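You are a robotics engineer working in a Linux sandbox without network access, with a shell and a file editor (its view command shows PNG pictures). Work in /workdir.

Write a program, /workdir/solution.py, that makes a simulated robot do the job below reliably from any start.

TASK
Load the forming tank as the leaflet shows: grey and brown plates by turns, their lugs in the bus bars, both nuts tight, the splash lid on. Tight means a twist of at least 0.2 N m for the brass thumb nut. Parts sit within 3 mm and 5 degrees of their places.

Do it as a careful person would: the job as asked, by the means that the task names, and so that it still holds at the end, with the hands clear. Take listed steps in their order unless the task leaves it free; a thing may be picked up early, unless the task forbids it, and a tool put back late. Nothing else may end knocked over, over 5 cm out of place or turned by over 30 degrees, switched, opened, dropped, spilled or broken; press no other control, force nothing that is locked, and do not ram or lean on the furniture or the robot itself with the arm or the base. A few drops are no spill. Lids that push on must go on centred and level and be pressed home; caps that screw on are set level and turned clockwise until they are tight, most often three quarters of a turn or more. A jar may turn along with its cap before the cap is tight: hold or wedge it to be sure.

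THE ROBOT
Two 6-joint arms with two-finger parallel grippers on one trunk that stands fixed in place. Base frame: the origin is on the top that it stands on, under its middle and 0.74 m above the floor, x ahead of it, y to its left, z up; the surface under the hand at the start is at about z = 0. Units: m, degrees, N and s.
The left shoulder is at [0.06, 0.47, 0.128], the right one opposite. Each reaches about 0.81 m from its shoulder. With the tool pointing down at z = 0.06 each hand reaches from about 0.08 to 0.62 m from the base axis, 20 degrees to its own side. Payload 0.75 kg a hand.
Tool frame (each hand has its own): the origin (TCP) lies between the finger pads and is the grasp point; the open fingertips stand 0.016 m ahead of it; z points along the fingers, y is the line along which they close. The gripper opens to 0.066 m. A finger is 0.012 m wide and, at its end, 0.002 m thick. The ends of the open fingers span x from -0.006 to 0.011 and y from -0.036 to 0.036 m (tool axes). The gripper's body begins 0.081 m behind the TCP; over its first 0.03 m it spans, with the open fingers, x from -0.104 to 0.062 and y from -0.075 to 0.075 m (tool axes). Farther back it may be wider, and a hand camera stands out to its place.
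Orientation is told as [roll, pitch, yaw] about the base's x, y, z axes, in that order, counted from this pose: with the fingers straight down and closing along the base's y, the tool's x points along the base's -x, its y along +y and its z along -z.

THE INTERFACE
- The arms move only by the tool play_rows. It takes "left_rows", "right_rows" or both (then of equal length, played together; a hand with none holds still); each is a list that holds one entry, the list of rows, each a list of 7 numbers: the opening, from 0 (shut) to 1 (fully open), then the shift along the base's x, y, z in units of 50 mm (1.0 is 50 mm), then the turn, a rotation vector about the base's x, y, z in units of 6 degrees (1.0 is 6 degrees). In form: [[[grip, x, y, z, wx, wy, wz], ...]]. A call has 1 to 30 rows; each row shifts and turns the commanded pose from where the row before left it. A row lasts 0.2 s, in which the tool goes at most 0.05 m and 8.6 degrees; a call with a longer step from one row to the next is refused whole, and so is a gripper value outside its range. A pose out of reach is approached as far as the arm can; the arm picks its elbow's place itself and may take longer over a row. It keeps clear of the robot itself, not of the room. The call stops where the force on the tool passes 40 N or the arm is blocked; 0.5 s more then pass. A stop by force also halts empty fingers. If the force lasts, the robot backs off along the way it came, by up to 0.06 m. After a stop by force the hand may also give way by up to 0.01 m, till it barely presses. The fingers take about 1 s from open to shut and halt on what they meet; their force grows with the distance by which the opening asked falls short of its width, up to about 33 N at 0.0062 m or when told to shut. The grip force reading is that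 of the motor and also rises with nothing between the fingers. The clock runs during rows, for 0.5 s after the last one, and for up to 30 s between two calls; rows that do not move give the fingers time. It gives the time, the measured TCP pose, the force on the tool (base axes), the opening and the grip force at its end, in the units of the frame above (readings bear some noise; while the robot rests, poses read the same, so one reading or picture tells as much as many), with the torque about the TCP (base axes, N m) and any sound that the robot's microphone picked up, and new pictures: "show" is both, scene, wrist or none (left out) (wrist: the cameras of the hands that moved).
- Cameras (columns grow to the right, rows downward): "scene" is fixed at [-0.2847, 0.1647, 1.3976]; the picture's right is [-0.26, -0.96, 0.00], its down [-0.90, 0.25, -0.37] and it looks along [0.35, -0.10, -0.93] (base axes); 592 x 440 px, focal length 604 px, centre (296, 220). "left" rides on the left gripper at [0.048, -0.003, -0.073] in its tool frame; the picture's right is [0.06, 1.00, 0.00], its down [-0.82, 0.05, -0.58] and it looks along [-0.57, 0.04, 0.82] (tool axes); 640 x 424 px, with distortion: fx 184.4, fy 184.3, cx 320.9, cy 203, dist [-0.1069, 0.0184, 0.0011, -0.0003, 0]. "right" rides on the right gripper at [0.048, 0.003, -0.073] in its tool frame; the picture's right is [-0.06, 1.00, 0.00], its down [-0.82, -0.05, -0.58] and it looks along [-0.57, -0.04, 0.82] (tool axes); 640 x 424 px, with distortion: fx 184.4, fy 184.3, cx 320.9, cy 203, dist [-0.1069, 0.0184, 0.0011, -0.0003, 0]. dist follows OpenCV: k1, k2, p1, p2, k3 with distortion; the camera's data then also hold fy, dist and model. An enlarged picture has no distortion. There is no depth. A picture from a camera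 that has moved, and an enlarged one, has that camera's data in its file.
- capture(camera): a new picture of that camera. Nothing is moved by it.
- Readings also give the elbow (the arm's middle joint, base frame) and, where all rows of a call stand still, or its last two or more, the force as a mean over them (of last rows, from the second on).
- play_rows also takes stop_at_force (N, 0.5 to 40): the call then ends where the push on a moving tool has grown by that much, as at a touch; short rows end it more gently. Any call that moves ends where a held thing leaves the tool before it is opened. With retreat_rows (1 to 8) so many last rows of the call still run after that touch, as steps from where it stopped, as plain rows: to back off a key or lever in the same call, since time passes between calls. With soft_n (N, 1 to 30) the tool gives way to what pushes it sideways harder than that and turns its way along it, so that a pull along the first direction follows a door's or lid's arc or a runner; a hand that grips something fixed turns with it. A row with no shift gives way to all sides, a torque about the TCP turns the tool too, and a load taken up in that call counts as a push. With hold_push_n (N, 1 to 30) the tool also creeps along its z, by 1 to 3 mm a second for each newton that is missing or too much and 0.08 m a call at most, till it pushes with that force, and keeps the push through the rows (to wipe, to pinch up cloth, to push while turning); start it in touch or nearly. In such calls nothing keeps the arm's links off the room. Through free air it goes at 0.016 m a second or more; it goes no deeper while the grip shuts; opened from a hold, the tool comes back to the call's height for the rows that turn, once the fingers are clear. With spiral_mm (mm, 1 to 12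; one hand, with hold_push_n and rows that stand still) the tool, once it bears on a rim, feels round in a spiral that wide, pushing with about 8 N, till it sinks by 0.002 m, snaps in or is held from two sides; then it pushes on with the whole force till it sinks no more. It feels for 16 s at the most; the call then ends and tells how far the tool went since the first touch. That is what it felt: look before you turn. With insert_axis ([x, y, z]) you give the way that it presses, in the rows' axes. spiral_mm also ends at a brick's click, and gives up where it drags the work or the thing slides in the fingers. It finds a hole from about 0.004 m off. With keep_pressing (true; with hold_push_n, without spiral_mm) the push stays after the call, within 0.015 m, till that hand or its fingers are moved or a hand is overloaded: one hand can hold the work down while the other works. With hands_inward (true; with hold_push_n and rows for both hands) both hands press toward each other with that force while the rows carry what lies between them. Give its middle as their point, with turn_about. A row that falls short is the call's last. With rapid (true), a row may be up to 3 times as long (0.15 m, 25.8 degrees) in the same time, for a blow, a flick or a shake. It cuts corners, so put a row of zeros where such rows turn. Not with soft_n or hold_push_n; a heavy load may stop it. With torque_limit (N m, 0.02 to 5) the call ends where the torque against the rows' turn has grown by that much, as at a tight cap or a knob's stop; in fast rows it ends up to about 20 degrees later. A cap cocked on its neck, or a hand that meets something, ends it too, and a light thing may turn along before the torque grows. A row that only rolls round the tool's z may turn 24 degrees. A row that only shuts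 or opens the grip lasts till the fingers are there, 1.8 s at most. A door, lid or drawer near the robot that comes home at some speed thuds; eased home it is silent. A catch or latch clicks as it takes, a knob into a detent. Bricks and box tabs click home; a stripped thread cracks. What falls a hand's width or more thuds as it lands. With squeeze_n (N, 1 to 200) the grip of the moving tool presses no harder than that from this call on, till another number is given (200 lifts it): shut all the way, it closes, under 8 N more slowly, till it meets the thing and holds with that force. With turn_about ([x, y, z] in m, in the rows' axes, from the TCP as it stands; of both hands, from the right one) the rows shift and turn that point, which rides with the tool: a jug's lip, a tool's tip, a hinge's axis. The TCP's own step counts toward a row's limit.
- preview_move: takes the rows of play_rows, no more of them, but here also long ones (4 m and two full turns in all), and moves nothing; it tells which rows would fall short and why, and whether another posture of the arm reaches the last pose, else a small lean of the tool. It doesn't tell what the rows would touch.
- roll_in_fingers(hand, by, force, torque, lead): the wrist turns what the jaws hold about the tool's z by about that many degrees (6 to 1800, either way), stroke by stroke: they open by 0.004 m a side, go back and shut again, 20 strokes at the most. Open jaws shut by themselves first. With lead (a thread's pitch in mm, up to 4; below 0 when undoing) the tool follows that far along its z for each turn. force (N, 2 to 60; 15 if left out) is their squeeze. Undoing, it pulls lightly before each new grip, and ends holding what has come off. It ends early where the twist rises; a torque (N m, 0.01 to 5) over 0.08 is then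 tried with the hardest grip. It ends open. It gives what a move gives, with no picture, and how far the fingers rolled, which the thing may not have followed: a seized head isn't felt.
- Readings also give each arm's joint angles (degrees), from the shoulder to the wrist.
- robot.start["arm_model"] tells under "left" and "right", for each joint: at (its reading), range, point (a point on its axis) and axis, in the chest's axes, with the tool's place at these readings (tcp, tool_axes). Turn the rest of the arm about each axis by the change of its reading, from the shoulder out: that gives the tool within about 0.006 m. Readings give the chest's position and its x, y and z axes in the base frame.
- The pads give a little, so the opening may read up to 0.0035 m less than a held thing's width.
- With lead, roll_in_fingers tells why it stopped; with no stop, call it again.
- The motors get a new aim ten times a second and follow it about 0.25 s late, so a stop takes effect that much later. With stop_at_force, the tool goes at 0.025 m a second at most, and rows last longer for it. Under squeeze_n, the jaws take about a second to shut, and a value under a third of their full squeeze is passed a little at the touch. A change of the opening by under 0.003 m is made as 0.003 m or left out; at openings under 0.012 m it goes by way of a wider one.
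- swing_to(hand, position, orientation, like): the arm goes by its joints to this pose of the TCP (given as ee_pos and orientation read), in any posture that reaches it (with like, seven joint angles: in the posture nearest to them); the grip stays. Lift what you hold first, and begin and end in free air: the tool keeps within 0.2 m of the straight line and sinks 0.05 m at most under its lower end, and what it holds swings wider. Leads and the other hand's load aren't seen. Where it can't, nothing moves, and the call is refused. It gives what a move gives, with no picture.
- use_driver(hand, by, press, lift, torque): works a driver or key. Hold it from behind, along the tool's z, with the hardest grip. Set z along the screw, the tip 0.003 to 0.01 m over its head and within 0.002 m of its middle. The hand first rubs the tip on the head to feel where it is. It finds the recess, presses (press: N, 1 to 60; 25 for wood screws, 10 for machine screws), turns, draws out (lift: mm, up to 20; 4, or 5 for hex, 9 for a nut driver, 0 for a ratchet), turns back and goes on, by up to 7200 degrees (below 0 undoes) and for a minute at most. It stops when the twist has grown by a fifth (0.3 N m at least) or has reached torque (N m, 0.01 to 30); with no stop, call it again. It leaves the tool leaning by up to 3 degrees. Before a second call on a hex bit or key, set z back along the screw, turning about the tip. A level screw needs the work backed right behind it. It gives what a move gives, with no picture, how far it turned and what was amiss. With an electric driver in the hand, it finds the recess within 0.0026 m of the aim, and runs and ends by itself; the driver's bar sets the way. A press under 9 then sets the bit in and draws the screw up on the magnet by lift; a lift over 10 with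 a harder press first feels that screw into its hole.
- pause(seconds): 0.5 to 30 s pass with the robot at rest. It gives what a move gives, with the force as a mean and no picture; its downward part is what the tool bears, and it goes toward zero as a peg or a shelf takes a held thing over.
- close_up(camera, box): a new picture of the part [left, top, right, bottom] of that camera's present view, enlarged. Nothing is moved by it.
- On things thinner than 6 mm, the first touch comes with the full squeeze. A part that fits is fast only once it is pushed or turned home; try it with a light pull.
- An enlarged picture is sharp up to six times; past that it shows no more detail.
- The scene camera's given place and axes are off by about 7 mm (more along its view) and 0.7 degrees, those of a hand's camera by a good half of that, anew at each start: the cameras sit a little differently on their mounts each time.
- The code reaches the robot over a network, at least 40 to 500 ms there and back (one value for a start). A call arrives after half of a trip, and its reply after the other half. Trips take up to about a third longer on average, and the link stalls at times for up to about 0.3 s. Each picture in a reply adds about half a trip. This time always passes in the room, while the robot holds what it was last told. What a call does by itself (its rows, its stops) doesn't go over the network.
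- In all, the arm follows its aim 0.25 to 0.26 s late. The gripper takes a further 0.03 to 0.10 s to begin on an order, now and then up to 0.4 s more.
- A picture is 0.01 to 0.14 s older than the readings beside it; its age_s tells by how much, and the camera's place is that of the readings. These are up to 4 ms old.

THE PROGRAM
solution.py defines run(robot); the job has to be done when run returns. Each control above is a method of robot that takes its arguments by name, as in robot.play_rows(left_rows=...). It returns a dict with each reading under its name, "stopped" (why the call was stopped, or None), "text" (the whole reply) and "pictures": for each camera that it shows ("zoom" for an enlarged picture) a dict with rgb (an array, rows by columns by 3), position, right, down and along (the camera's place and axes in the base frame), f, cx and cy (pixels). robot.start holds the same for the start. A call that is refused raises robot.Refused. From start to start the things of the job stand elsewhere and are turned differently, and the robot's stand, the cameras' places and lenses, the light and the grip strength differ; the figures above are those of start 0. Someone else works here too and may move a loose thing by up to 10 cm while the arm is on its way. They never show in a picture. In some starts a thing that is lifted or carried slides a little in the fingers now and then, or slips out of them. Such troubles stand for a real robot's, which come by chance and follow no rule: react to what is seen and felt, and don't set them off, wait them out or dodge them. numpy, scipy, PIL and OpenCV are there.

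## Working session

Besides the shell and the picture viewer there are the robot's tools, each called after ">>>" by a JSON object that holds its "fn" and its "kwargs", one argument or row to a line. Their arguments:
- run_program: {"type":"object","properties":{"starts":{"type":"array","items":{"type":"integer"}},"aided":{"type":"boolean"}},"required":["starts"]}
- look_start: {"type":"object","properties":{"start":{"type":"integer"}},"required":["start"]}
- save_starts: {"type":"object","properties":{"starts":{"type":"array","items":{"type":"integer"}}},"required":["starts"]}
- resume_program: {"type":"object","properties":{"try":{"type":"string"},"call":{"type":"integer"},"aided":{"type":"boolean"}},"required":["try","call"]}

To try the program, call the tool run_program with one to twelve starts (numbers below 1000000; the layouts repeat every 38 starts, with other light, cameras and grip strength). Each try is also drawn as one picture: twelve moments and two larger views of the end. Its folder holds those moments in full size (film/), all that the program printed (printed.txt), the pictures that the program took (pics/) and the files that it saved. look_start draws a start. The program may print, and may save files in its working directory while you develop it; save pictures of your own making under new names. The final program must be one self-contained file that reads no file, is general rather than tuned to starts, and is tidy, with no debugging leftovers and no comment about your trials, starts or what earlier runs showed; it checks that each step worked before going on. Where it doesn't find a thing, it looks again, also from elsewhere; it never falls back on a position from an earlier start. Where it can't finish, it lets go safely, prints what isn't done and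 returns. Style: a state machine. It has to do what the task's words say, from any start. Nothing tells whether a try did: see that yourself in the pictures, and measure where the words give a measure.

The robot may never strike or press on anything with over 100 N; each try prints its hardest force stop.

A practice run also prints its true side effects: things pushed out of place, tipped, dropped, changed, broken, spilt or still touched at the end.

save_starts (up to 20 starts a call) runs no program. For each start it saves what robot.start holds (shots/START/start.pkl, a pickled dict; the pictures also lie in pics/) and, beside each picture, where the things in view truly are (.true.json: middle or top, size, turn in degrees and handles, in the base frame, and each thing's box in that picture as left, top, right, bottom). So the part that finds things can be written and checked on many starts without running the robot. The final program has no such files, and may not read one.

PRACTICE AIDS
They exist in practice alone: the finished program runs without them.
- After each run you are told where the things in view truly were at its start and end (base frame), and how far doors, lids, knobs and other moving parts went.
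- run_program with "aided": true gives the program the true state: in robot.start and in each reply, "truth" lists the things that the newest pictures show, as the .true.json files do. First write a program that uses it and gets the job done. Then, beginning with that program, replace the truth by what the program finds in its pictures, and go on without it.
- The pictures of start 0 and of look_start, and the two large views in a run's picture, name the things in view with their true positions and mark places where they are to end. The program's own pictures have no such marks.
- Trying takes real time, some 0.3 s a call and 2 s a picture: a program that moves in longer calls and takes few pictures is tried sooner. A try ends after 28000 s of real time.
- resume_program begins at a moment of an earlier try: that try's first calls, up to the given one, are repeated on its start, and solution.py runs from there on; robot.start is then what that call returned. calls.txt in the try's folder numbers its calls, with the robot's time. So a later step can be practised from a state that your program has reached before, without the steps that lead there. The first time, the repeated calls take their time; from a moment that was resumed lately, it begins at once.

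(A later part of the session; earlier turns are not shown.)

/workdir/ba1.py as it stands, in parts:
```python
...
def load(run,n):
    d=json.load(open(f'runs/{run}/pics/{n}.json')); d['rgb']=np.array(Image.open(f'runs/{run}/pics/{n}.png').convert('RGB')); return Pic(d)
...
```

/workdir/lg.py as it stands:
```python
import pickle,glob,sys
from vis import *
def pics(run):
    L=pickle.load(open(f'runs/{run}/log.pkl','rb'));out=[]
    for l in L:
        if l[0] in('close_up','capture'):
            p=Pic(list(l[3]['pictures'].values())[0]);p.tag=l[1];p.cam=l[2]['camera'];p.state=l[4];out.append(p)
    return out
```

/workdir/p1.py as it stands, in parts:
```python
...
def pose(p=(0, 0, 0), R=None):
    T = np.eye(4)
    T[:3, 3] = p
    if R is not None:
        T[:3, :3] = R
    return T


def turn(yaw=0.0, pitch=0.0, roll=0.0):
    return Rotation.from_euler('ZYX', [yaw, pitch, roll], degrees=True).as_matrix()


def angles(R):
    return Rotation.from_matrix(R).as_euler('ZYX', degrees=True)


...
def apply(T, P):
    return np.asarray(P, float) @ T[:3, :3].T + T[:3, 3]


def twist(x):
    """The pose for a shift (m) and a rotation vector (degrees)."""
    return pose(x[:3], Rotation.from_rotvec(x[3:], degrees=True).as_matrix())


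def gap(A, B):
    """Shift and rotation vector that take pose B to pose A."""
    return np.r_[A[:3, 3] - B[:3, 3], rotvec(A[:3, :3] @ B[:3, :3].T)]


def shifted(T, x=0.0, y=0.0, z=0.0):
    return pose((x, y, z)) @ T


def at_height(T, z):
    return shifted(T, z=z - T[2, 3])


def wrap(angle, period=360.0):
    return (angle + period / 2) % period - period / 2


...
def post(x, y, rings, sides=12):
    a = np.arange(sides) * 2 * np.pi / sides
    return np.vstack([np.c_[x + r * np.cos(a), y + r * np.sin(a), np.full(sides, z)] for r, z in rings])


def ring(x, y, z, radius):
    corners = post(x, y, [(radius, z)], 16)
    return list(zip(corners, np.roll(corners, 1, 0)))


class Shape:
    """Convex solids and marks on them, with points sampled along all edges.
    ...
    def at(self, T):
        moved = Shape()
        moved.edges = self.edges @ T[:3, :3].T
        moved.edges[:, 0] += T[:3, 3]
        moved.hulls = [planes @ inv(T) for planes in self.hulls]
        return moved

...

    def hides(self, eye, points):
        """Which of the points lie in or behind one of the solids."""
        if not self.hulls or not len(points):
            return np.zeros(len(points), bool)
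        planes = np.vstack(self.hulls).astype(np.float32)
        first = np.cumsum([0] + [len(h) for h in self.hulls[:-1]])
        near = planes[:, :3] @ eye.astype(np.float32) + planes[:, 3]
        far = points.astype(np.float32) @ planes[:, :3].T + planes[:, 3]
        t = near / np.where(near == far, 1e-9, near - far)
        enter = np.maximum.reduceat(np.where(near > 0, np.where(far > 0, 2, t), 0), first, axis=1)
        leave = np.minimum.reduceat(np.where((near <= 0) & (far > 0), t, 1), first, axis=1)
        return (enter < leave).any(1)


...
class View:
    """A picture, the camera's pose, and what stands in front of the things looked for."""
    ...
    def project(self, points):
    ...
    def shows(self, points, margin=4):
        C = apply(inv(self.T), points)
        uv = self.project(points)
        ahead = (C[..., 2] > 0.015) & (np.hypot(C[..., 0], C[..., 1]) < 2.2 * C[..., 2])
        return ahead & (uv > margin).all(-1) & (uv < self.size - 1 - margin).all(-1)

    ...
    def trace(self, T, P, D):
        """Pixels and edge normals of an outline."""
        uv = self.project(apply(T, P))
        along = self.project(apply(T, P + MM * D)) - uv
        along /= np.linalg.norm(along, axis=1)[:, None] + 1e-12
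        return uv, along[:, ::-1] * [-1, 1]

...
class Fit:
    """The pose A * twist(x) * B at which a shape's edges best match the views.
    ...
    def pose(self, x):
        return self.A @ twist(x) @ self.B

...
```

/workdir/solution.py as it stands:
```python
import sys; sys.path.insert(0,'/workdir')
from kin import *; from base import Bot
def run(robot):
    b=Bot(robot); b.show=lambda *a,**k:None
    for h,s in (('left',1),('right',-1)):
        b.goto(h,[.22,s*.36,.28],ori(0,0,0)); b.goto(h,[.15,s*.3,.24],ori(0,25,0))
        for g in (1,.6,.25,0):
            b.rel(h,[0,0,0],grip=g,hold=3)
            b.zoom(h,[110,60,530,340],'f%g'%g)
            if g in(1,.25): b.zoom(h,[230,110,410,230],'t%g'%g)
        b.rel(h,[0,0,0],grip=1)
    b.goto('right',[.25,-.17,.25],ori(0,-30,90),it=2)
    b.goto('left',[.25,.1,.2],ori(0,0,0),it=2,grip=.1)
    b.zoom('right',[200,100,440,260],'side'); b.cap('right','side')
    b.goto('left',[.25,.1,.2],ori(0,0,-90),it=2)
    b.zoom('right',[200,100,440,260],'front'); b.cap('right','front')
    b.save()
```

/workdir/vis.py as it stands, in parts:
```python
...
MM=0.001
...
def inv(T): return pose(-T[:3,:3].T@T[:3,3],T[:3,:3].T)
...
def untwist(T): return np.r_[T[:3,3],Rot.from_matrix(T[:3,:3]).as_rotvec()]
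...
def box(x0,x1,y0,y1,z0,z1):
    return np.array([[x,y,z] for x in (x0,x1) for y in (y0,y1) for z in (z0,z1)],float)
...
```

View /workdir/v/a.png

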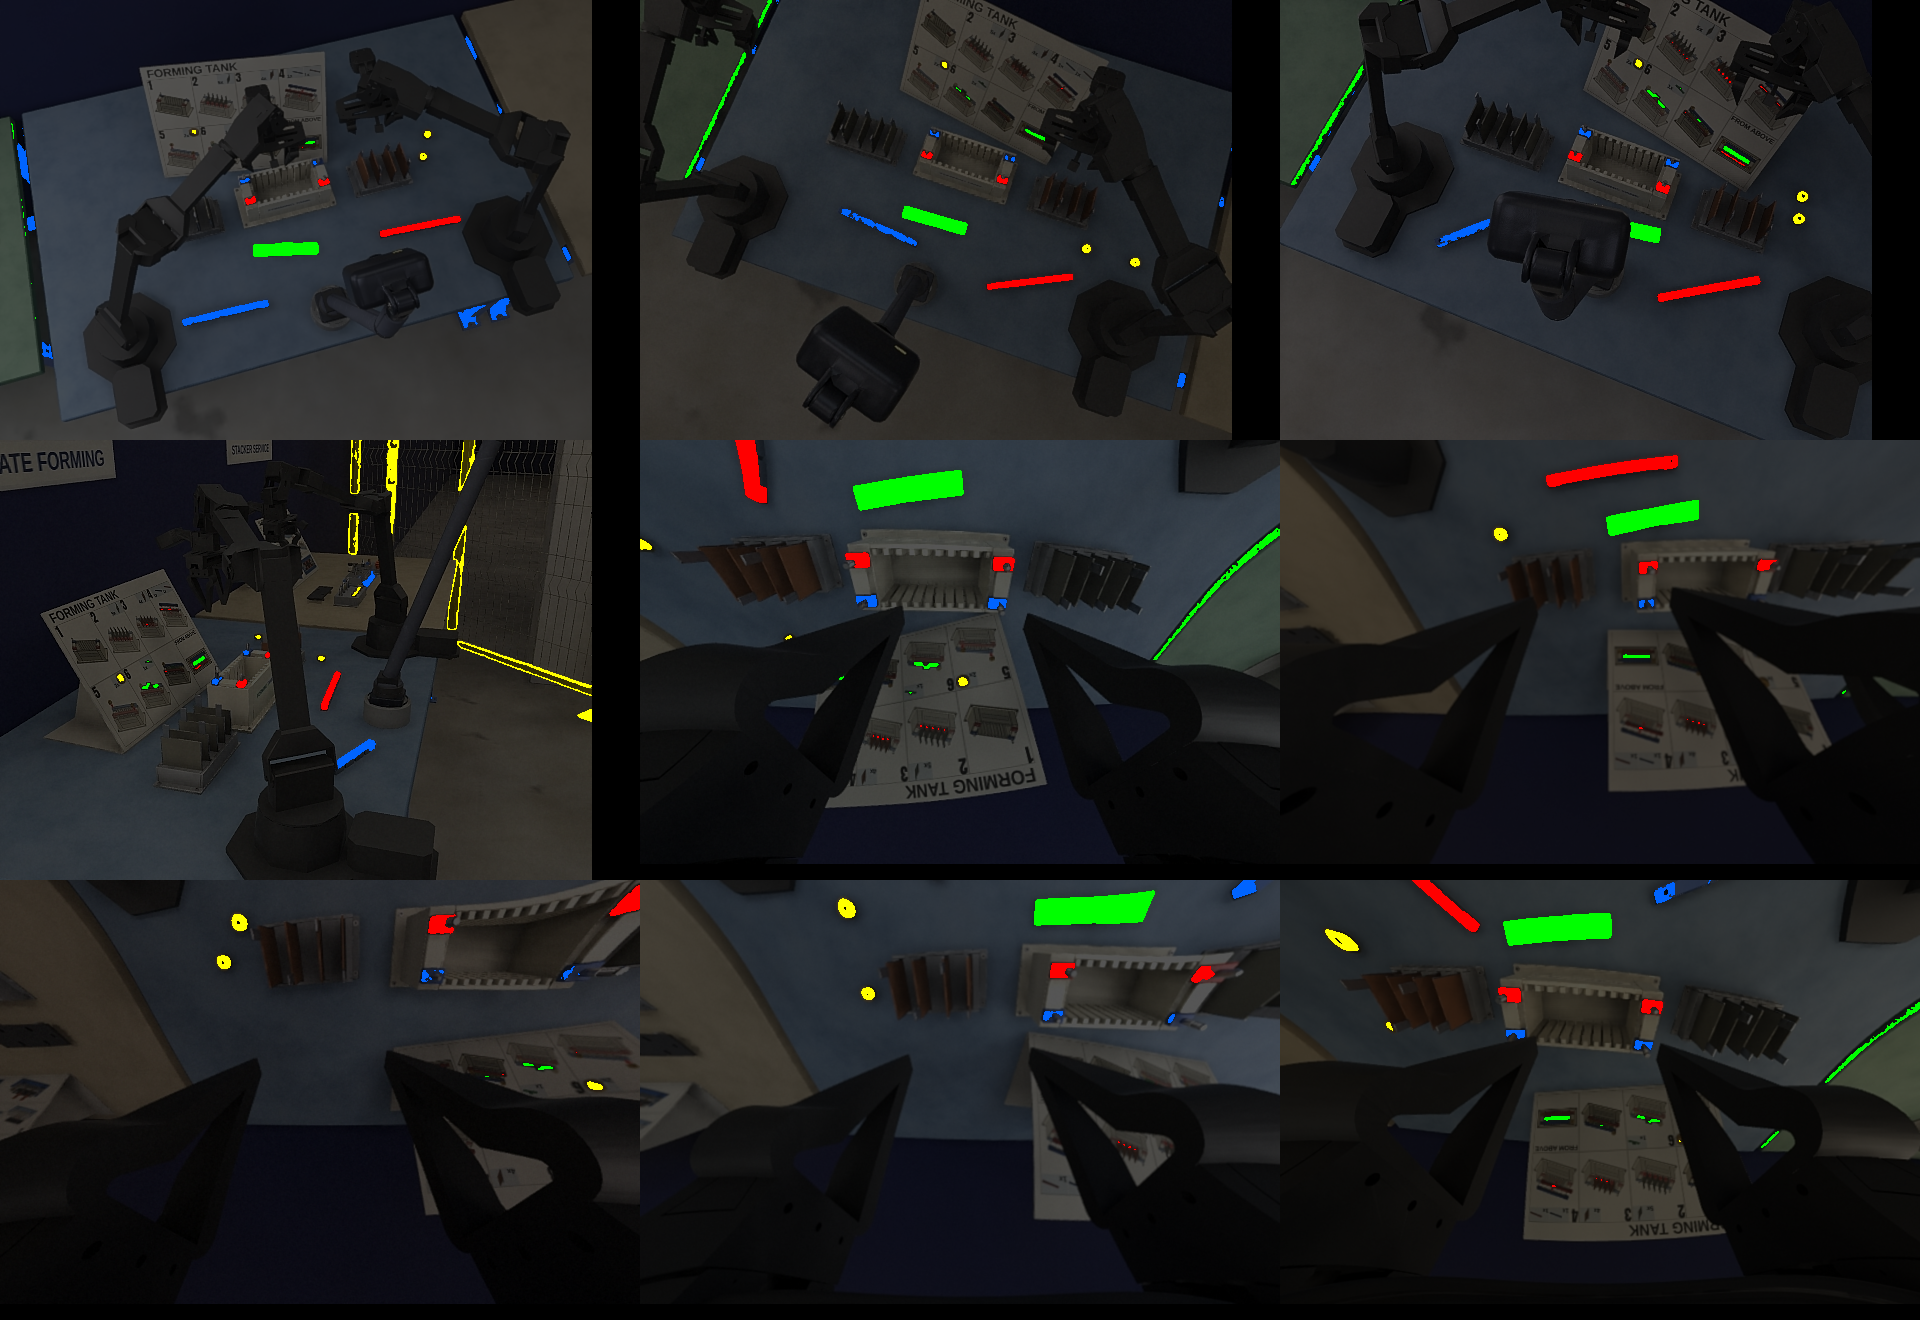

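```bash
cd /workdir && python3 - <<'E'
from lg import *; from kin import *
np.set_printoptions(precision=2,suppress=True,linewidth=200)
for h in('left','right'):
    M=np.array([untwist(inv(tool(p.state,h))@p.T)*np.r_[[1e3]*3,[57.3]*3] for p in pics('007_start2') if p.cam==h]);print(M.mean(0),M.std(0))
st=pickle.load(open('shots/0/start.pkl','rb'));print([j['range'] for j in st['arm_model']['left']['joints']] if 'joints' in st['arm_model']['left'] else st['arm_model']['left'])
E
cat > p2.py <<'E'


# ---------------------------------------------------------------- the parts, the tank and the hand

SLOT_PITCH, RACK_PITCH = 16 * MM, 34 * MM
TANK_FLOOR, TANK_RIM, LUG_TOP, STUD_TOP, PEDESTAL_TOP = 10 * MM, 92 * MM, 114 * MM, 130 * MM, 102 * MM
RACK_FLOOR, RACK_RIM = 6 * MM, 34 * MM
PLATE_HEIGHT = 80 * MM
POST_X, POST_Y = 27 * MM, 91 * MM
RACKS = {'grey': (pose((-5 * MM, 260 * MM, 0)), 5), 'brown': (pose((-5 * MM, -250 * MM, 0)), 4)}


def tank_shape():
    solids = [box(-56.2, 56.2, -120, 120, 0, 6)]
    for s in (-1, 1):
        solids += [box(s * 39.8, s * 45, -76, 76, 6, 91), box(-45, 45, s * 76, s * 103.8, 6, 91),
                   box(-18, 18, s * 82.5, s * 104, 91, 99.2)]
        for y in range(-72, 73, 16):
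            solids.append(np.vstack([box(s * 32, s * 39.8, y - 6.15, y + 6.15, 6, 87.1),
                                     box(s * 32, s * 39.8, y - 3.25, y + 3.25, 6, 92)]))
        for t in (-1, 1):
            solids.append(box(s * 27 - 8.9, s * 27 + 8.9, t * 78, t * 104, 91, 102))
            solids.append(post(s * 27, t * 91, [(4, 102), (4, 129), (3, 130)] if s == t
                               else [(4, 102), (4, 115), (2, 120)]))
    return Shape(solids)


def rack_shape(slots):
    half = (slots - 1) * 17
    solids = [box(-45, 45, -half - 26, half + 26, 0, 3.6)]
    solids += [box(s * 38.8, s * 42.5, -half - 14, half + 14, 3.6, 34) for s in (-1, 1)]
    ys = [-half - 14, *(y + d for y in range(-half, half + 1, 34) for d in (-3, 3)), half + 14]
    return Shape(solids + [box(-38.8, 38.8, a, b, 3.6, 33.5) for a, b in zip(ys[::2], ys[1::2])])


def finger_edges(width):
    """The straight edges of both fingers that a hand's own camera sees, in the tool's frame."""
    lines = [((-.5, 0, 16), (7.5, 0, 16)), ((-2.2, .15, 14), (-23.5, 6.2, -45)), ((8.9, 2.5, 14), (13.6, 13.2, -10))]
    marks = [((np.array(line) + (0, width / MM / 2, 0)) * (1, s, 1), (1, 0, 0)) for line in lines for s in (-1, 1)]
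    return Shape(marks=marks, spacing=1.2)


def hand_shape(width):
    """Fingers and body with a little to spare, in the tool's frame."""
    finger = [np.vstack([box(-2.5, 9.5, -.7, 2.6, 17, 17), box(-25, 22, 5, 31, -45, -45)]),
              box(-25, 36, 3, 32, -85, -42)]
    return Shape([(part + (0, width / MM / 2, 0)) * (1, s, 1) for part in finger for s in (-1, 1)]
                 + [box(-104, 25, -75, 75, -130, -68)], spacing=None)


TANK = tank_shape()
FIXTURES = sum((rack_shape(slots).at(T) for T, slots in RACKS.values()), TANK)
LUG = Shape([box(21.3, 32.7, -1.5, 1.5, 80, 104)], spacing=1.5)
PLATE_BODY = Shape([box(-38, 38, -1.5, 1.5, 0, 80)], spacing=1.5)
PLATE = PLATE_BODY + LUG
BAR = Shape([box(-103, 103, -8, 8, 8, 16), box(-103, -80, -8, 8, 0, 8), box(80, 103, -8, 8, 0, 8)],
            [(line, (0, 0, 1)) for x in (-91, 91) for line in ring(x, 0, 16, 5)], spacing=2)
NUT = Shape([post(0, 0, [(13, 0), (13, 15)])], [(line, (0, 0, 1)) for line in ring(0, 0, 15, 4.3)], spacing=1.2)
LID = Shape([box(-81, 81, -16.5, 16.5, 0, 3), box(-23, 23, -6, 6, 3, 40)], spacing=2)


# ---------------------------------------------------------------- colours

TINTS = {'blue': (115, 22, .2), 'red': (-8, 14, .6), 'green': (-126, 20, .36), 'brass': (-67, 12, .5)}


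def tint(rgb):
    """Red and blue against green, as logarithms: much the same in light and shade."""
    log = np.log(cv2.GaussianBlur(rgb.astype(np.float32), (0, 0), .8) + 8)
    return log[..., [0, 2]] - log[..., 1:2]


def table_tint(rgb):
    t = tint(rgb)
    blueness = t[..., 1] - t[..., 0]
    return np.median(t[(blueness > .08) & (blueness < .6) & (t[..., 1] > .02) & (rgb[..., 1] > 70)], 0)


class Plan:
    """What a view shows of a level plane, seen from straight above."""
    CELL = 2 * MM

    def __init__(self, view, table, z, reach=.5):
        steps = np.arange(-reach, reach, self.CELL)
        x, y = np.meshgrid(view.T[0, 3] + steps, view.T[1, 3] + steps)
        self.points = np.stack([x, y, np.full_like(x, z)], -1)
        self.uv = view.project(self.points).astype(np.float32)
        self.seen = view.shows(self.points, 1) & (self.sample(view.rgb).max(-1) > 45)
        self.tint = self.sample(tint(view.rgb)) - table

    def sample(self, image):
        return cv2.remap(image, self.uv, None, cv2.INTER_LINEAR)

    def mask(self, colour):
        hue, tolerance, least = TINTS[colour]
        red, blue = self.tint[..., 0], self.tint[..., 1]
        near = np.abs(wrap(np.degrees(np.arctan2(blue, red)) - hue)) < tolerance
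        return (near & (np.hypot(red, blue) > least) & self.seen).astype(np.uint8)

    def tank(self):
        """How well the four coloured pedestals show, and the tank's pose that they tell."""
        shares = {side: cv2.blur(self.mask(colour).astype(np.float32), (8, 11))
                  for side, colour in ((1, 'blue'), (-1, 'red'))}
        found = []
        for yaw in range(-30, 31, 2):
            total = 0
            for side, share in shares.items():
                for y, weight in ((-POST_Y, 1), (0, -2), (POST_Y, 1)):
                    dx, dy, _ = np.round(turn(yaw) @ (side * POST_X, y, 0) / self.CELL).astype(int)
                    total = total + weight * np.roll(share, (-dy, -dx), (0, 1))
            i = np.unravel_index(total.argmax(), total.shape)
            found.append((total[i] / 4, pose(self.points[i] * (1, 1, 0), turn(yaw))))
        return max(found, key=lambda f: f[0])

    def blobs(self, colour):
        """(pose, length, width, share of bare table round it) for each patch of a colour."""
        mask = cv2.morphologyEx(self.mask(colour), cv2.MORPH_CLOSE, np.ones((3, 3)))
        bare = np.linalg.norm(self.tint, axis=-1) < .1
        found = []
        for contour in cv2.findContours(mask, cv2.RETR_EXTERNAL, cv2.CHAIN_APPROX_SIMPLE)[0]:
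            if cv2.contourArea(contour) < 25:
                continue
            centre, (a, b), yaw = cv2.minAreaRect(contour)
            around = np.zeros_like(mask)
            cv2.drawContours(around, [contour], 0, 1, 16)
            cv2.drawContours(around, [contour], 0, 0, 6)
            around = (around > 0) & (mask == 0) & self.seen
            T = pose((*(self.points[0, 0, :2] + np.array(centre) * self.CELL), 0), turn(yaw + 90 * (b > a)))
            found.append((T, max(a, b) * self.CELL, min(a, b) * self.CELL, bare[around].sum() / max(around.sum(), 1)))
        return found


# ---------------------------------------------------------------- the arms

DOWN = np.diag([-1.0, 1.0, -1.0])
UPPER_ARM, FOREARM, WRIST_TO_TCP = np.array([.0595, 0, .3]), .3, .2
FULL_OPENING = 66 * MM


def hand_pose(p, yaw=0.0, pitch=0.0, roll=0.0):
    return pose(p, turn(yaw, pitch, roll) @ DOWN)


def forward(side, q):
    """The tool's pose in the base frame for six joint angles; side is 1 for the left arm, -1 for the right."""
    R = turn(-side * q[0], q[1])
    p = (.06, side * .47, .128) + R @ UPPER_ARM
    R = R @ turn(0, q[2])
    p = p + FOREARM * R[:, 2]
    R = R @ turn(-side * q[3], q[4]) @ turn(-side * q[5])
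    return pose(p + WRIST_TO_TCP * R[:, 2], R)


def backward(side, T):
    w = T[:3, 3] - WRIST_TO_TCP * T[:3, 2] - (.06, side * .47, .128)
    upper, crook = np.linalg.norm(UPPER_ARM), np.arctan2(UPPER_ARM[0], UPPER_ARM[2])
    bend = np.arccos(np.clip((w @ w - upper ** 2 - FOREARM ** 2) / (2 * upper * FOREARM), -1, 1))
    lean = np.arctan2(np.hypot(*w[:2]), w[2]) - np.arctan2(FOREARM * np.sin(bend), upper + FOREARM * np.cos(bend))
    waist, shoulder, elbow = np.degrees([np.arctan2(w[1], w[0]), lean - crook, bend + crook])
    M = turn(waist, shoulder + elbow).T @ T[:3, :3]
    wrist = np.degrees([np.arctan2(M[1, 2], M[0, 2]), np.arccos(np.clip(M[2, 2], -1, 1)), np.arctan2(M[2, 1], -M[2, 0])])
    return np.array([-side * waist, shoulder, elbow, -side * wrist[0], wrist[1], -side * wrist[2]])


class Calibration:
    """A running estimate of the tank's place (x, y, yaw) and of each joint's reading error."""
    UNIT = np.array([MM] * 3 + [1] * 3)

    def __init__(self):
        self.x = np.zeros(15)
        self.P = np.diag([30.0, 30, 5] + [2.5] * 12) ** 2

    def station(self, x=None):
        x = self.x if x is None else x
        return pose((x[0] * MM, x[1] * MM, 0), turn(x[2]))

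    def errors(self, side, x=None):
        return (self.x if x is None else x)[3:9] if side > 0 else (self.x if x is None else x)[9:]

    def tool(self, side, q, x=None):
        return inv(self.station(x)) @ forward(side, q + self.errors(side, x))

    def slopes(self, side, q):
        T = self.tool(side, q)
        return np.array([gap(self.tool(side, q, self.x + d), T) / self.UNIT for d in np.eye(15) * .01]).T / .01

    def doubt(self, side, q):
        H = self.slopes(side, q)
        return np.sqrt(np.diag(H @ self.P @ H.T))

    def learn(self, side, q, tool, spread):
        before = self.x
        for _ in range(2):
            H = self.slopes(side, q)
            noise = np.diag(spread ** 2 + np.array([1.2] * 3 + [.35] * 3) ** 2)
            K = self.P @ H.T @ np.linalg.inv(H @ self.P @ H.T + noise)
            self.x = before + K @ (gap(tool, self.tool(side, q)) / self.UNIT + H @ (self.x - before))
        self.P = self.P - K @ H @ self.P + np.diag([0] * 3 + [.02] * 12) ** 2


class Arm:
    """One arm, moved by the true pose of its tool.

    Friction lets each joint trail its aim, so the aim is kept ahead of the wanted angle in the joint's way
    of travel (`lead`, from -1 to 1), on top of the steady sag (`bias`).
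    """
    STRAIGHTEST_ELBOW = 33

    def __init__(self, robot, name, calibration):
        self.robot, self.name, self.calibration = robot, name, calibration
        self.side = 1 if name == 'left' else -1
        self.read(robot.start)
        self.opening = self.width
        self.fix, self.bias = np.zeros(6), np.zeros(6)
        self.forget_aim()
        self.wide = View(robot.start['pictures'][name])
        self.mount = inv(forward(self.side, self.q)) @ self.wide.given
        self.table = None

    def read(self, reply):
        roll, pitch, yaw = reply[self.name + '_orientation']
        self.q = backward(self.side, hand_pose(reply[self.name + '_ee_pos'], yaw, pitch, roll))
        self.width = reply[self.name + '_grip_width']
        self.force = np.array(reply[self.name + '_wrist_force'])

    def forget_aim(self):
        self.lead = np.zeros(6)
        self.aim = forward(self.side, self.q + self.bias + self.sag(self.q))

    @property
    def tool(self):
        T = self.calibration.tool(self.side, self.q)
        return pose(T[:3, 3] + self.fix[:3], twist(self.fix)[:3, :3] @ T[:3, :3])

    def found_at(self, tool, spread):
        self.calibration.learn(self.side, self.q, tool, spread)
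        self.fix = gap(tool, self.calibration.tool(self.side, self.q))

    def joints(self, T):
        T = pose(T[:3, 3] - self.fix[:3], twist(self.fix)[:3, :3].T @ T[:3, :3])
        return backward(self.side, self.calibration.station() @ T) - self.calibration.errors(self.side)

    def reaches(self, *poses):
        q = np.array([self.joints(T) for T in poses])
        return bool((q[:, 2] > self.STRAIGHTEST_ELBOW).all() and (q[:, 2] < 160).all() and (abs(q[:, 5]) < 168).all())

    @staticmethod
    def stretch(q):
        return (np.sin(np.radians(q[1] + 11)) + np.sin(np.radians(q[1] + q[2]))) * FOREARM

    def friction(self, q):
        return np.array([.05, .15 + self.stretch(q), .35, .2, .2, .1])

    def sag(self, q):
        return np.array([0, -1.6 * self.stretch(q), 0, 0, 0, 0])

    def way(self, poses, step):
        """Joint angles row by row along straight lines through the poses, resting a row at each."""
        def spell(T):
            q, (yaw, pitch, roll) = self.joints(T), angles(T[:3, :3] @ DOWN)
            unwound = self.side * (q[5] - q[0])
            return np.r_[T[:3, 3], unwound + wrap(yaw - unwound), pitch, roll]

        corners, rows = [spell(T) for T in (self.tool, *poses)], []
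        for a, b in zip(corners, corners[1:]):
            n = int(np.ceil(max(np.linalg.norm((b - a)[:3]) / step, np.linalg.norm((b - a)[3:]) / 7.5, 1)))
            rows += [self.joints(hand_pose(c[:3], *c[3:])) for c in np.linspace(a, b, n + 1)[1:]]
            rows.append(rows[-1])
        return rows

    def play(self, rows, **options):
        for first in range(0, len(rows), 30):
            reply = self.robot.play_rows(**{self.name + '_rows': [rows[first:first + 30]]}, **options)
            self.read(reply)
            if reply['stopped']:
                self.forget_aim()
                break
        return reply

    def row(self, step=np.zeros(6)):
        return [min(self.opening / FULL_OPENING, 1.0), *map(float, np.r_[step[:3] / .05, step[3:] / 6])]

    def go(self, *poses, step=.04, touching=False, **options):
        """Move through the poses; False if the move was stopped."""
        rows, last = [], self.q
        for q in self.way(poses, step):
            self.lead = np.clip(self.lead + (q - last) / .1, -1, 1)
            aim = forward(self.side, q + self.bias + self.sag(q) + self.lead * self.friction(q))
            change = gap(aim, self.aim)
            n = int(max(np.linalg.norm(change[:3]) / .049, np.linalg.norm(change[3:]) / 8.5)) + 1
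            rows += [self.row(change / n)] * n
            self.aim, last = aim, q
        if self.play(rows, **options)['stopped']:
            return False
        if not touching:
            self.bias = backward(self.side, self.aim) - self.q - self.sag(self.q) - self.lead * self.friction(self.q)
        return True

    def settle(self, T, within=(1.5, 1.5, 3), point=(0, 0, 0), tilt=1.0, tries=4):
        """Nudge the tool until a point on it is within so many mm of where pose T puts it."""
        for attempt in range(tries + 1):
            miss = apply(self.tool, point) - apply(T, point)
            if (abs(miss) < np.array(within) * MM).all() and abs(gap(self.tool, T)[3:]).max() < tilt:
                return True
            if attempt < tries:
                self.go(T, step=.01)
        return False

    def grip(self, opening, **options):
        self.opening = opening
        self.play([self.row()] * 2, **options)

    def view(self, points=None):
        """A new picture from the hand's camera: all of it, or enlarged to the part that holds the points."""
        self.wide.T = self.tool @ self.mount
        if points is None:
            view = View(self.robot.capture(camera=self.name)['pictures'][self.name])
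        else:
            C = apply(inv(self.wide.T), points)
            C[:, 2] = np.maximum(C[:, 2], np.hypot(C[:, 0], C[:, 1]) / 2)
            uv = self.wide.project(apply(self.wide.T, C)).clip(0, self.wide.size)
            half = self.wide.size * np.clip((np.ptp(uv, axis=0) / self.wide.size).max() / 2, .09, .5)
            middle = ((uv.min(0) + uv.max(0)) / 2).clip(half, self.wide.size - half)
            frame = [int(v) for v in (*(middle - half), *(middle + half))]
            view = View(self.robot.close_up(camera=self.name, box=frame)['pictures']['zoom'])
        view.T = self.wide.T
        return view
E
```

```text
[ 48.11  -2.96 -73.15 -28.06 -26.4   83.56] [0.4  0.36 0.24 0.08 0.04 0.04]
[ 47.63   3.08 -73.36 -26.91 -28.49  90.16] [0.26 0.31 0.3  0.04 0.04 0.03]
{'at': [61.45, 25.31, 0.0, 46.41, 0.14, 109.31, 61.11], 'range': [[-175.0, 175.0], [-104.0, 70.0], [0.0, 0.0], [2.0, 178.0], [-175.0, 175.0], [-105.0, 126.0], [-175.0, 175.0]], 'point': [[0.06, 0.47, -0.048], [0.06, 0.47, 0.0], [0.06, 0.47, 0.0], [0.147, 0.3101, 0.2458], [0.2378, 0.1432, 0.3085], [0.2831, 0.0598, 0.3399], [0.282, 0.0614, 0.2352]], 'axis': [[0.0, 0.0, -1.0], [0.8784, 0.4779, 0.0], [0.0, 0.0, 0.0], [0.8784, 0.4779, 0.0], [-0.4537, 0.8341, -0.3137], [0.8788, 0.4772, -0.0024], [0.0107, -0.0147, 0.9998]], 'slides': [False, False, False, False, False, False, False], 'tcp': [0.2811, 0.0628, 0.1402], 'tool_axes': [[-0.9999, 0.006, 0.01], [0.0061, 0.9999, 0.0146], [-0.0099, 0.0146, -0.9998]]}
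```

```bash
cd /workdir && python3 - <<'E'
import re
s=open('p2.py').read()
s=s.replace("""        roll, pitch, yaw = reply[self.name + '_orientation']
        self.q = backward(self.side, hand_pose(reply[self.name + '_ee_pos'], yaw, pitch, roll))
""","""        self.q = np.delete(reply[self.name + '_joint angles'], 2)
""")
s=s.replace("""        return bool((q[:, 2] > self.STRAIGHTEST_ELBOW).all() and (q[:, 2] < 160).all() and (abs(q[:, 5]) < 168).all())""",
"""        return bool(((q > self.LOWEST) & (q < self.HIGHEST)).all())""")
s=s.replace("    STRAIGHTEST_ELBOW = 33\n","    LOWEST, HIGHEST = (-170, -100, 33, -170, 5, -168), (170, 67, 165, 170, 122, 168)\n")
s=s.replace('''    """Fingers and body with a little to spare, in the tool's frame."""
    finger = [np.vstack([box(-2.5, 9.5, -.7, 2.6, 17, 17), box(-25, 22, 5, 31, -45, -45)]),
              box(-25, 36, 3, 32, -85, -42)]
''','''    """Fingers and body, in the tool's frame."""
    finger = [np.vstack([box(-1.5, 8.5, 0, 2, 16, 16), box(-23.5, 20.5, 6, 29, -45, -45)]),
              np.vstack([box(-23, 25, 5, 29, -41, -41), box(-25, 35, 6, 30, -85, -49)])]
''')
s=s.replace("box(-104, 25, -75, 75, -130, -68)]","box(-104, 25, -75, 75, -130, -72)]")
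open('p2.py','w').write(s)
s=open('p1.py').read()
s=s.replace('''    def hides(self, eye, points):''','''    def grown(self, margin):
        bigger = Shape()
        bigger.hulls = [planes - (0, 0, 0, margin) for planes in self.hulls]
        return bigger

    def distance(self, other):
        """Roughly how far the other shape's edges stay from these solids; below zero where they cut in."""
        points = other.edges[:, 0]
        return min((points @ planes[:, :3].T + planes[:, 3]).max(1).min() for planes in self.hulls)

    def hides(self, eye, points):''')
open('p1.py','w').write(s)
E
cat > p3.py <<'E'


# ---------------------------------------------------------------- the job

class Trouble(Exception):
    """A step did not work."""


class Part:
    def __init__(self, name, shape, T=None):
        self.name, self.shape, self.T = name, shape, T
        self.place = None
        self.holder = self.in_hand = None

    def pose(self):
        return self.holder.tool @ self.in_hand if self.holder else self.T


def slot_pose(slot, colour):
    """Slots count from the left; grey lugs go to the blue side, brown ones to the red."""
    return pose((0, (5 - slot) * SLOT_PITCH, TANK_FLOOR), turn(0 if colour == 'grey' else 180))


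class Job:
    def __init__(self, robot):
        self.robot = robot
        self.calibration = Calibration()
        self.left, self.right = self.arms = [Arm(robot, name, self.calibration) for name in ('left', 'right')]
        self.parts = []

    # ------------------------------------------------------------ seeing

    def other(self, arm):
        return self.right if arm is self.left else self.left

    def scenery(self, without=None):
        resting = [p for p in self.parts if p.T is not None and not p.holder and p is not without]
        return sum((p.shape.at(p.T) for p in resting), FIXTURES)

    def hands(self):
        return sum((hand_shape(arm.width).at(arm.tool).grown(1 * MM) for arm in self.arms), Shape())

    def look(self, arm, points=None):
        """Take a picture, and correct the hand's pose by the fixtures in it."""
        view = arm.view(points)
        view.screen = sum((p.shape.at(p.pose()).grown(1.5 * MM) for p in self.parts if p.holder), self.hands())
        pivot = pose(arm.tool[:3, 3])
        doubt = self.calibration.doubt(arm.side, arm.q) + (1, 1, 1.5, .3, .3, .3)
        fit = Fit([view], self.scenery(), pivot, doubt, inv(pivot))
        if fit.score > .4:
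            arm.found_at(inv(fit.T) @ arm.tool, fit.spread)
            view.T = arm.tool @ arm.mount
        return view

    def measure(self, part, views, sigma, about=(0, 0, 0), shape=None):
        for view in views:
            view.screen = self.scenery(part) + self.hands()
        return Fit(views, shape or part.shape, part.pose() @ pose(about), sigma, inv(pose(about)))

    # ------------------------------------------------------------ states

    def find_tank(self):
        for arm in self.arms:
            above = hand_pose((.29, arm.side * .15, .3))
            arm.go(at_height(arm.tool, .33), at_height(above, .33), above)
        station = None
        for arm in self.arms:
            view = arm.view()
            arm.table = table_tint(view.rgb)
            fingers = Fit([view], finger_edges(arm.width), arm.tool, (3.5, 3.5, 3.5, .3, .3, .3))
            arm.mount = inv(fingers.T) @ view.T
            view.T = arm.tool @ arm.mount
            view.screen = self.hands()
            strength, tank = Plan(view, arm.table, PEDESTAL_TOP).tank()
            top = pose((0, 0, PEDESTAL_TOP))
            fit = Fit([view], FIXTURES, tank @ top, (5, 5, 10, 3, 3, 2), inv(top), search=3000)
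            if fit.score < .35:
                raise Trouble('the tank is not found')
            arm.found_at(inv(fit.T) @ arm.tool, fit.spread)

    def find_plates(self):
        for arm, (colour, (rack, slots)) in zip(self.arms, RACKS.items()):
            arm.go(hand_pose(apply(rack, (0, arm.side * .06, .19)), -90 * arm.side))
            plates = [Part(colour, PLATE, rack @ pose((0, (k - (slots - 1) / 2) * RACK_PITCH, RACK_FLOOR)))
                      for k in range(slots)]
            self.parts += plates
            view = self.look(arm, apply(rack, box(-50, 50, -90, 90, 0, 115) * MM))
            for plate in plates:
                plate.shape = PLATE_BODY
                plate.T = self.measure(plate, [view], (.7, 1, .5, 2, .5, .7)).T
            for plate in plates:
                ways = [plate.T, plate.T @ pose(R=turn(180))]
                view.screen = self.scenery() + self.hands()
                scores = [Fit([view], LUG, T, (.3, .3, .3, .3, .2, .2), search=0).score for T in ways]
                print(colour, np.round(scores, 2))
                plate.T, plate.shape = ways[int(np.argmax(scores))], PLATE

    def watch_post(self, arm):
        return hand_pose((0, arm.side * .29, .2), -90 * arm.side)

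    def stand_by(self, arm):
        post = self.watch_post(arm)
        if np.abs(gap(arm.tool, post) / Calibration.UNIT).max() > 20:
            arm.opening = FULL_OPENING
            arm.go(at_height(arm.tool, max(arm.tool[2, 3], .17)), post)

    def plate_way(self, goal, grasp, arm):
        """Hand poses over the tank's end posts, over the slot, and just above the slot."""
        over = at_height(goal, LUG_TOP + 8 * MM)
        gate = shifted(over, y=arm.side * 66 * MM - over[1, 3], z=STUD_TOP + 14 * MM - over[2, 3])
        return [T @ grasp for T in (gate, over, at_height(goal, TANK_RIM + 12 * MM))]

    def headroom(self, plate, T, grasp, opening):
        """How far above its pose T the plate must stay for the hand to keep clear of the things around."""
        around, hand = self.scenery(plate), hand_shape(opening)
        for lift in np.arange(0, 30, 2) * MM:
            if hand.at(shifted(T @ grasp, z=lift)).distance(around) > 1.5 * MM:
                break
        return lift

    def plate_grasp(self, plate, goal, arm):
        """The best hand pose, in the plate's frame, for taking it from where it stands to the goal."""
        options = []
        for tilt in (0, 10, 20, 28, 36, 44):
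            for ahead in (0, 6, 12, 18):
                hand = hand_pose((0, 0, 0), 0, -tilt)
                tip = goal[:3, 3] + (ahead * MM, 0, PLATE_HEIGHT - 16 * MM)
                grasp = inv(goal) @ shifted(hand, *(tip - apply(hand, FINGERTIP)))
                pick = plate.T @ grasp
                if not arm.reaches(pick, shifted(pick, z=.05), *self.plate_way(goal, grasp, arm)):
                    continue
                if pick[0, 2] < -.55 or self.headroom(plate, plate.T, grasp, 10 * MM):
                    continue
                short = self.headroom(plate, goal, grasp, 8 * MM)
                options.append((short / MM + .3 * tilt + .1 * ahead, grasp))
        return min(options, key=lambda o: o[0])[1] if options else None

    def take_plate(self, plate, grasp, arm):
        arm.opening = 16 * MM
        hover = shifted(plate.T @ grasp, z=48 * MM)
        high = max(hover[2, 3], .17)
        arm.go(at_height(arm.tool, max(high, min(arm.tool[2, 3], .2))), at_height(hover, high), hover)
        view = self.look(arm, apply(plate.T, box(-45, 45, -70, 70, 0, 105) * MM))
        plate.T = self.measure(plate, [view], (.7, 1, .5, 1.5, .5, .7)).T
        upright = pose(apply(plate.T, (0, 0, 60 * MM)), turn(round(angles(plate.T[:3, :3])[0] / 180) * 180))
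        pick = upright @ pose((0, 0, -60 * MM)) @ grasp
        arm.settle(shifted(pick, z=25 * MM), (2, 2, 6), FINGERTIP, 2)
        arm.go(pick, step=.012)
        arm.settle(pick, (1.5, 1.5, 2.5), FINGERTIP, 1.5)
        arm.grip(0)
        plate.in_hand = inv(arm.tool) @ plate.T
        plate.in_hand = self.pinched(plate.in_hand)
        plate.holder = arm

    @staticmethod
    def pinched(in_hand):
        """A part's pose in the hand once the fingers have drawn it flat into their middle."""
        normal = in_hand[:3, 1] * np.sign(in_hand[1, 1])
        tip = pose(FINGERTIP)
        T = tip @ twist(np.r_[0, 0, 0, np.degrees(np.cross(normal, (0, 1, 0)))]) @ inv(tip) @ in_hand
        return shifted(T, y=-T[1, 3])

    def line_up(self, part, goal, within, sigma, region, tilt=1.0):
        """Bring the held part to a pose by sight; its origin is to be within so many mm."""
        arm = part.holder
        for _ in range(6):
            views = [self.look(arm, region), self.look(self.other(arm), region)]
            fit = self.measure(part, views, sigma, apply(inv(part.in_hand), FINGERTIP))
            part.in_hand = inv(arm.tool) @ fit.T
            miss = gap(fit.T, goal) / Calibration.UNIT
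            print('miss', miss.round(1), np.round(fit.scores, 2), (fit.x / Calibration.UNIT).round(1))
            if (abs(miss[:3]) < within).all() and abs(miss[3:]).max() < tilt:
                return
            arm.settle(goal @ inv(part.in_hand), np.array(within) * .6, part.in_hand[:3, 3], tilt * .7)
        raise Trouble(f'the {part.name} cannot be lined up')

    def insert_plate(self, plate, goal):
        arm = plate.holder
        lifted = shifted(arm.tool, z=45 * MM)
        gate, over, near = self.plate_way(goal, inv(plate.in_hand), arm)
        arm.go(lifted, step=.015, touching=True)
        arm.go(at_height(lifted, gate[2, 3]), gate, over)
        region = apply(pose((0, goal[1, 3], 0)), box(-50, 50, -50, 50, 60, 200) * MM)
        arm.go(near, step=.012)
        self.line_up(plate, at_height(goal, TANK_RIM + 6 * MM), (1, 1.5, 3.5), (2, 1, 2.5, 2, 2.5, 1), region, 1.2)
        grasp = inv(plate.in_hand)
        arm.go(at_height(goal, TANK_RIM - 14 * MM) @ grasp, step=.005, touching=True)
        print('entered', gap(plate.pose(), goal) / Calibration.UNIT, arm.force)
        end = shifted(goal, z=self.headroom(plate, goal, grasp, 8 * MM))
        arm.go(end @ grasp, step=.008, touching=True)
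        print('down', gap(plate.pose(), goal) / Calibration.UNIT, gap(end, goal)[2], arm.force)
        arm.grip(8 * MM)
        plate.holder, plate.T = None, goal
        arm.go(shifted(arm.tool, z=70 * MM), step=.015)

    def load_plates(self):
        for colour, arm, slots in (('grey', self.left, (9, 7, 5, 3, 1)), ('brown', self.right, (2, 4, 6, 8))):
            for slot in slots:
                goal = slot_pose(slot, colour)
                plates = [p for p in self.parts if p.name == colour and p.place is None]
                plates.sort(key=lambda p: (p.T[0, 0] * goal[0, 0] < 0, abs(p.T[1, 3])))
                plate = plates[0]
                grasp = self.plate_grasp(plate, goal, arm)
                print(colour, slot, None if grasp is None else (angles((goal @ grasp)[:3, :3] @ DOWN).round(), grasp[:3, 3].round(3)))
                plate.place = slot
                if grasp is None:
                    continue
                self.stand_by(self.other(arm))
                self.take_plate(plate, grasp, arm)
                self.insert_plate(plate, goal)

    def run(self):
        self.find_tank()
        self.find_plates()
        self.load_plates()
        for arm in self.arms:
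            self.stand_by(arm)


def run(robot):
    Job(robot).run()
E
sed -i 's/^FULL_OPENING = 66 \* MM/FULL_OPENING = 66 * MM\nFINGERTIP = np.array([3.5, 0, 16]) * MM/' p2.py
cat > dev.py <<'E'
"""dev wrapper: logs calls, draws fits, replays"""
import pickle,os,sys,time,traceback,numpy as np,cv2,builtins
np.set_printoptions(precision=2,suppress=True,linewidth=200)
def draw(view,items):
    im=((view.rgb/255.)**.75*255).astype('uint8').copy()
    for (T,P,D),col in items:
        uv,n=view.trace(T,P,D)
        for p in uv[np.isfinite(uv).all(1)&(abs(uv)<5000).all(1)]: cv2.circle(im,tuple(np.round(p*16).astype(int)),9,col,-1,cv2.LINE_AA,4)
    return im
class Rec:
    def __init__(s,r,log=None):
        s.r=r;s.n=0;s.replay=log;s.t0=time.time();s.busy=0
        if log is None: s.start=r.start;s.Refused=r.Refused;s.f=open('log.pkl','wb');pickle.dump(s.pack(dict(r.start)),s.f)
        else: s.f=open(log,'rb');s.start=s.unpack(pickle.load(s.f));s.Refused=type('Refused',(Exception,),{})
        s.last=s.start;s.truth=s.start.get('truth')
    def pack(s,r):
        r=dict(r);r['pictures']={k:{**v,'rgb':cv2.imencode('.png',v['rgb'],[cv2.IMWRITE_PNG_COMPRESSION,1])[1]} for k,v in (r.get('pictures') or {}).items()};return r
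    def unpack(s,r):
        for v in r['pictures'].values(): v['rgb']=cv2.imdecode(v['rgb'],1)
        return r
    def __getattr__(s,name):
        if name.startswith('_'): raise AttributeError(name)
        def call(**k):
            s.n+=1;t=time.time()
            if s.replay:
                nm,_,r,_=pickle.load(s.f);r=s.unpack(r)
                if nm!=name: raise SystemExit(f'replay diverged at {s.n}: {nm} vs {name}')
            else:
                r=getattr(s.r,name)(**k);pickle.dump((name,k,s.pack(r),s.extra() if 'extra' in s.__dict__ else None),s.f);s.f.flush()
            s.busy+=time.time()-t
            if r.get('truth'): s.truth=r['truth']
            if r.get('t') is not None: s.last=r
            if r.get('stopped'): print('  STOPPED',name,r['stopped'])
            if 'sound' in r.get('text','') or name not in('play_rows','capture','close_up'): print('  TEXT',name,[l for l in r['text'].split('\n') if not l.startswith(('left_','right_','chest','t:','truth'))])
            return r
        return call
def wrap(G,body=None,out='.'):
    def run(robot,log=None):
        R=Rec(robot,log);os.makedirs(out+'/fits',exist_ok=True);Fit=G['Fit'];init=Fit.__init__;U=np.array([1e3]*3+[1]*3)
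        G['print']=lambda *a,**k:builtins.print('[%d %.0fs]'%(R.n,R.last['t']),*a,flush=True)
        fl=open(out+'/fits.txt','w')
        vi=G['View'].__init__
        def vinit(s,p): vi(s,p);s.n=R.n;s.items=[]
        G['View'].__init__=vinit
        def finit(s,views,shape,A,sigma,*a,**k):
            t=time.time();init(s,views,shape,A,sigma,*a,**k);who=sys._getframe(1).f_code.co_name+'<'+sys._getframe(2).f_code.co_name
            builtins.print(R.n,who,[v.n for v in views],np.round(s.scores,2),[len(o[1]) for o in s.outlines],'x',s.x*U,'sig',np.array(sigma,float),'left',s.spread,'%.1fs'%(time.time()-t),file=fl,flush=True)
            for v,P,D in s.outlines:
                v.items.append(((s.T,P,D,v.T),[(255,0,255),(0,255,0),(255,255,0),(0,255,255)][min(len(v.items),1+len(v.items)%3) if len(v.items) else 0]))
                T0=v.T;its=[((T0@G['inv'](Tv)@T,P,D),c) for (T,P,D,Tv),c in v.items]
                cv2.imwrite(out+'/fits/%04d.jpg'%v.n,draw(v,its)[...,::-1],[cv2.IMWRITE_JPEG_QUALITY,92])
        Fit.__init__=finit
        job=G['Job'](R);G['JOB']=job
        R.extra=lambda:{a.name:(a.aim.copy(),a.lead.copy(),a.bias.copy(),a.q.copy(),a.tool,sys._getframe(3).f_code.co_name,sys._getframe(4).f_code.co_name) for a in job.arms}
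        try:
            (body or G['Job'].run)(job)
        except Exception: traceback.print_exc(file=sys.stdout)
        builtins.print('real %.0f s, in calls %.0f s, cpu %.0f s, calls %d, cal'%(time.time()-R.t0,R.busy,time.process_time(),R.n),job.calibration.x)
    return run
if __name__=='__main__':
    d=sys.argv[1];G={'__name__':'sol'};exec(compile(open('main.py').read(),'main.py','exec'),G)
    os.makedirs('rp',exist_ok=True);wrap(G,None,'rp')(None,f'runs/{d}/log.pkl')
E
cat > build.sh <<'E'
#!/bin/bash
cd /workdir; cat p1.py p2.py p3.py > main.py; cp main.py solution.py
if [ "$1" != final ]; then
 echo -e "\nimport sys; sys.path.insert(0,'/workdir'); import dev\nBODY=None" >> solution.py
 [ -n "$1" ] && cat "$1" >> solution.py
 echo "run=dev.wrap(globals(),BODY)" >> solution.py
fi
python3 -c "import ast;ast.parse(open('solution.py').read())"
E
chmod +x build.sh; ./build.sh
python3 - <<'E'
import sys;sys.path.insert(0,'/workdir')
from main import *; import pickle,time
st=pickle.load(open('/workdir/shots/0/start.pkl','rb'))
for h,s in(('left',1),('right',-1)):
    q=np.delete(st[h+'_joint angles'],2);T=forward(s,q);print(T[:3,3],st[h+'_ee_pos'],angles(T[:3,:3]@DOWN),backward(s,T)-q)
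for k in (0,13,21,26,33,37):
  st=pickle.load(open(f'/workdir/shots/{k}/start.pkl','rb'))
  for h in('left','right'):
    t=time.time();v=View(st['pictures'][h]);s,T=Plan(v,table_tint(v.rgb),PEDESTAL_TOP).tank();t1=time.time()
    top=pose((0,0,.1));q=np.delete(st[h+'_joint angles'],2);v.screen=hand_shape(.066).at(forward(1 if h=='left' else -1,q)).grown(.004)
    f=Fit([v],FIXTURES,T@top,(5,5,10,3,3,2),inv(top),search=3000)
    print(k,h,round(s,2),T[:2,3].round(3),angles(T[:3,:3])[0].round(),round(f.score,2),(f.x/Calibration.UNIT).round(1),round(t1-t,1),round(time.time()-t1,1))
E
```

```text
[0.28079595 0.06265402 0.26802544] [0.281, 0.0625, 0.2684] [-0.42812746  0.56637263  0.82958158] [ 7.10542736e-15 -1.42108547e-14  2.84217094e-14 -1.60982339e-15
 -2.84217094e-14  0.00000000e+00]
[ 0.30861369 -0.16946978  0.26944259] [0.3088, -0.1694, 0.2694] [ 0.43235439  0.73037164 -0.56150009] [ 7.10542736e-15  2.30926389e-14 -1.42108547e-14 -3.77475828e-15
  0.00000000e+00  7.10542736e-15]
0 left 0.75 [0.312 0.021] 2.0 0.57 [ 1.1 -0.  -0.6 -0.2 -1.7  0.1] 0.1 0.6
0 right 0.69 [0.294 0.04 ] 2.0 0.62 [-1.7 -4.8 14.3  2.5  3.3 -0.7] 0.1 0.5
13 left 0.72 [0.251 0.026] -2.0 0.6 [-0.7  2.9 12.6 -2.3  3.2  0.2] 0.1 0.4
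13 right 0.53 [0.241 0.057] 0.0 0.46 [ 0.1 -8.9 10.  -0.   0.5  0.7] 0.1 0.4
21 left 0.78 [0.31  0.023] 2.0 0.59 [-0.3 -1.6 -1.9 -1.6 -0.2  0.4] 0.1 0.5
21 right 0.68 [0.304 0.038] 2.0 0.51 [-0.3  2.3  4.3 -0.4 -2.  -1.2] 0.1 0.5
26 left 0.82 [0.306 0.026] 0.0 0.54 [-0.8 -2.3  0.6 -0.5  0.6  0.5] 0.1 0.7
26 right 0.87 [0.301 0.026] 2.0 0.64 [-0.3  2.1  7.5  0.1  1.6 -0.7] 0.2 0.6
33 left 0.73 [0.302 0.038] 0.0 0.58 [ 0.3 -0.2 -0.3  0.9  1.5  0.4] 0.1 0.5
33 right 0.72 [0.305 0.045] 0.0 0.62 [-0.9 -1.   8.8  2.7  2.3 -0.7] 0.1 0.5
37 left 0.73 [0.302 0.038] -2.0 0.55 [ 2.  -1.  -3.3  2.   2.4 -0.1] 0.1 0.5
37 right 0.53 [0.303 0.012] 2.0 0.65 [-0.2 13.2 -8.5 -0.8 -0.5  0.9] 0.1 0.4
```

```bash
cd /workdir && sed -i 's/np.diag(\[30.0, 30, 5\]/np.diag([500.0, 500, 10]/' p2.py && ./build.sh
```

```text
(no output)
```

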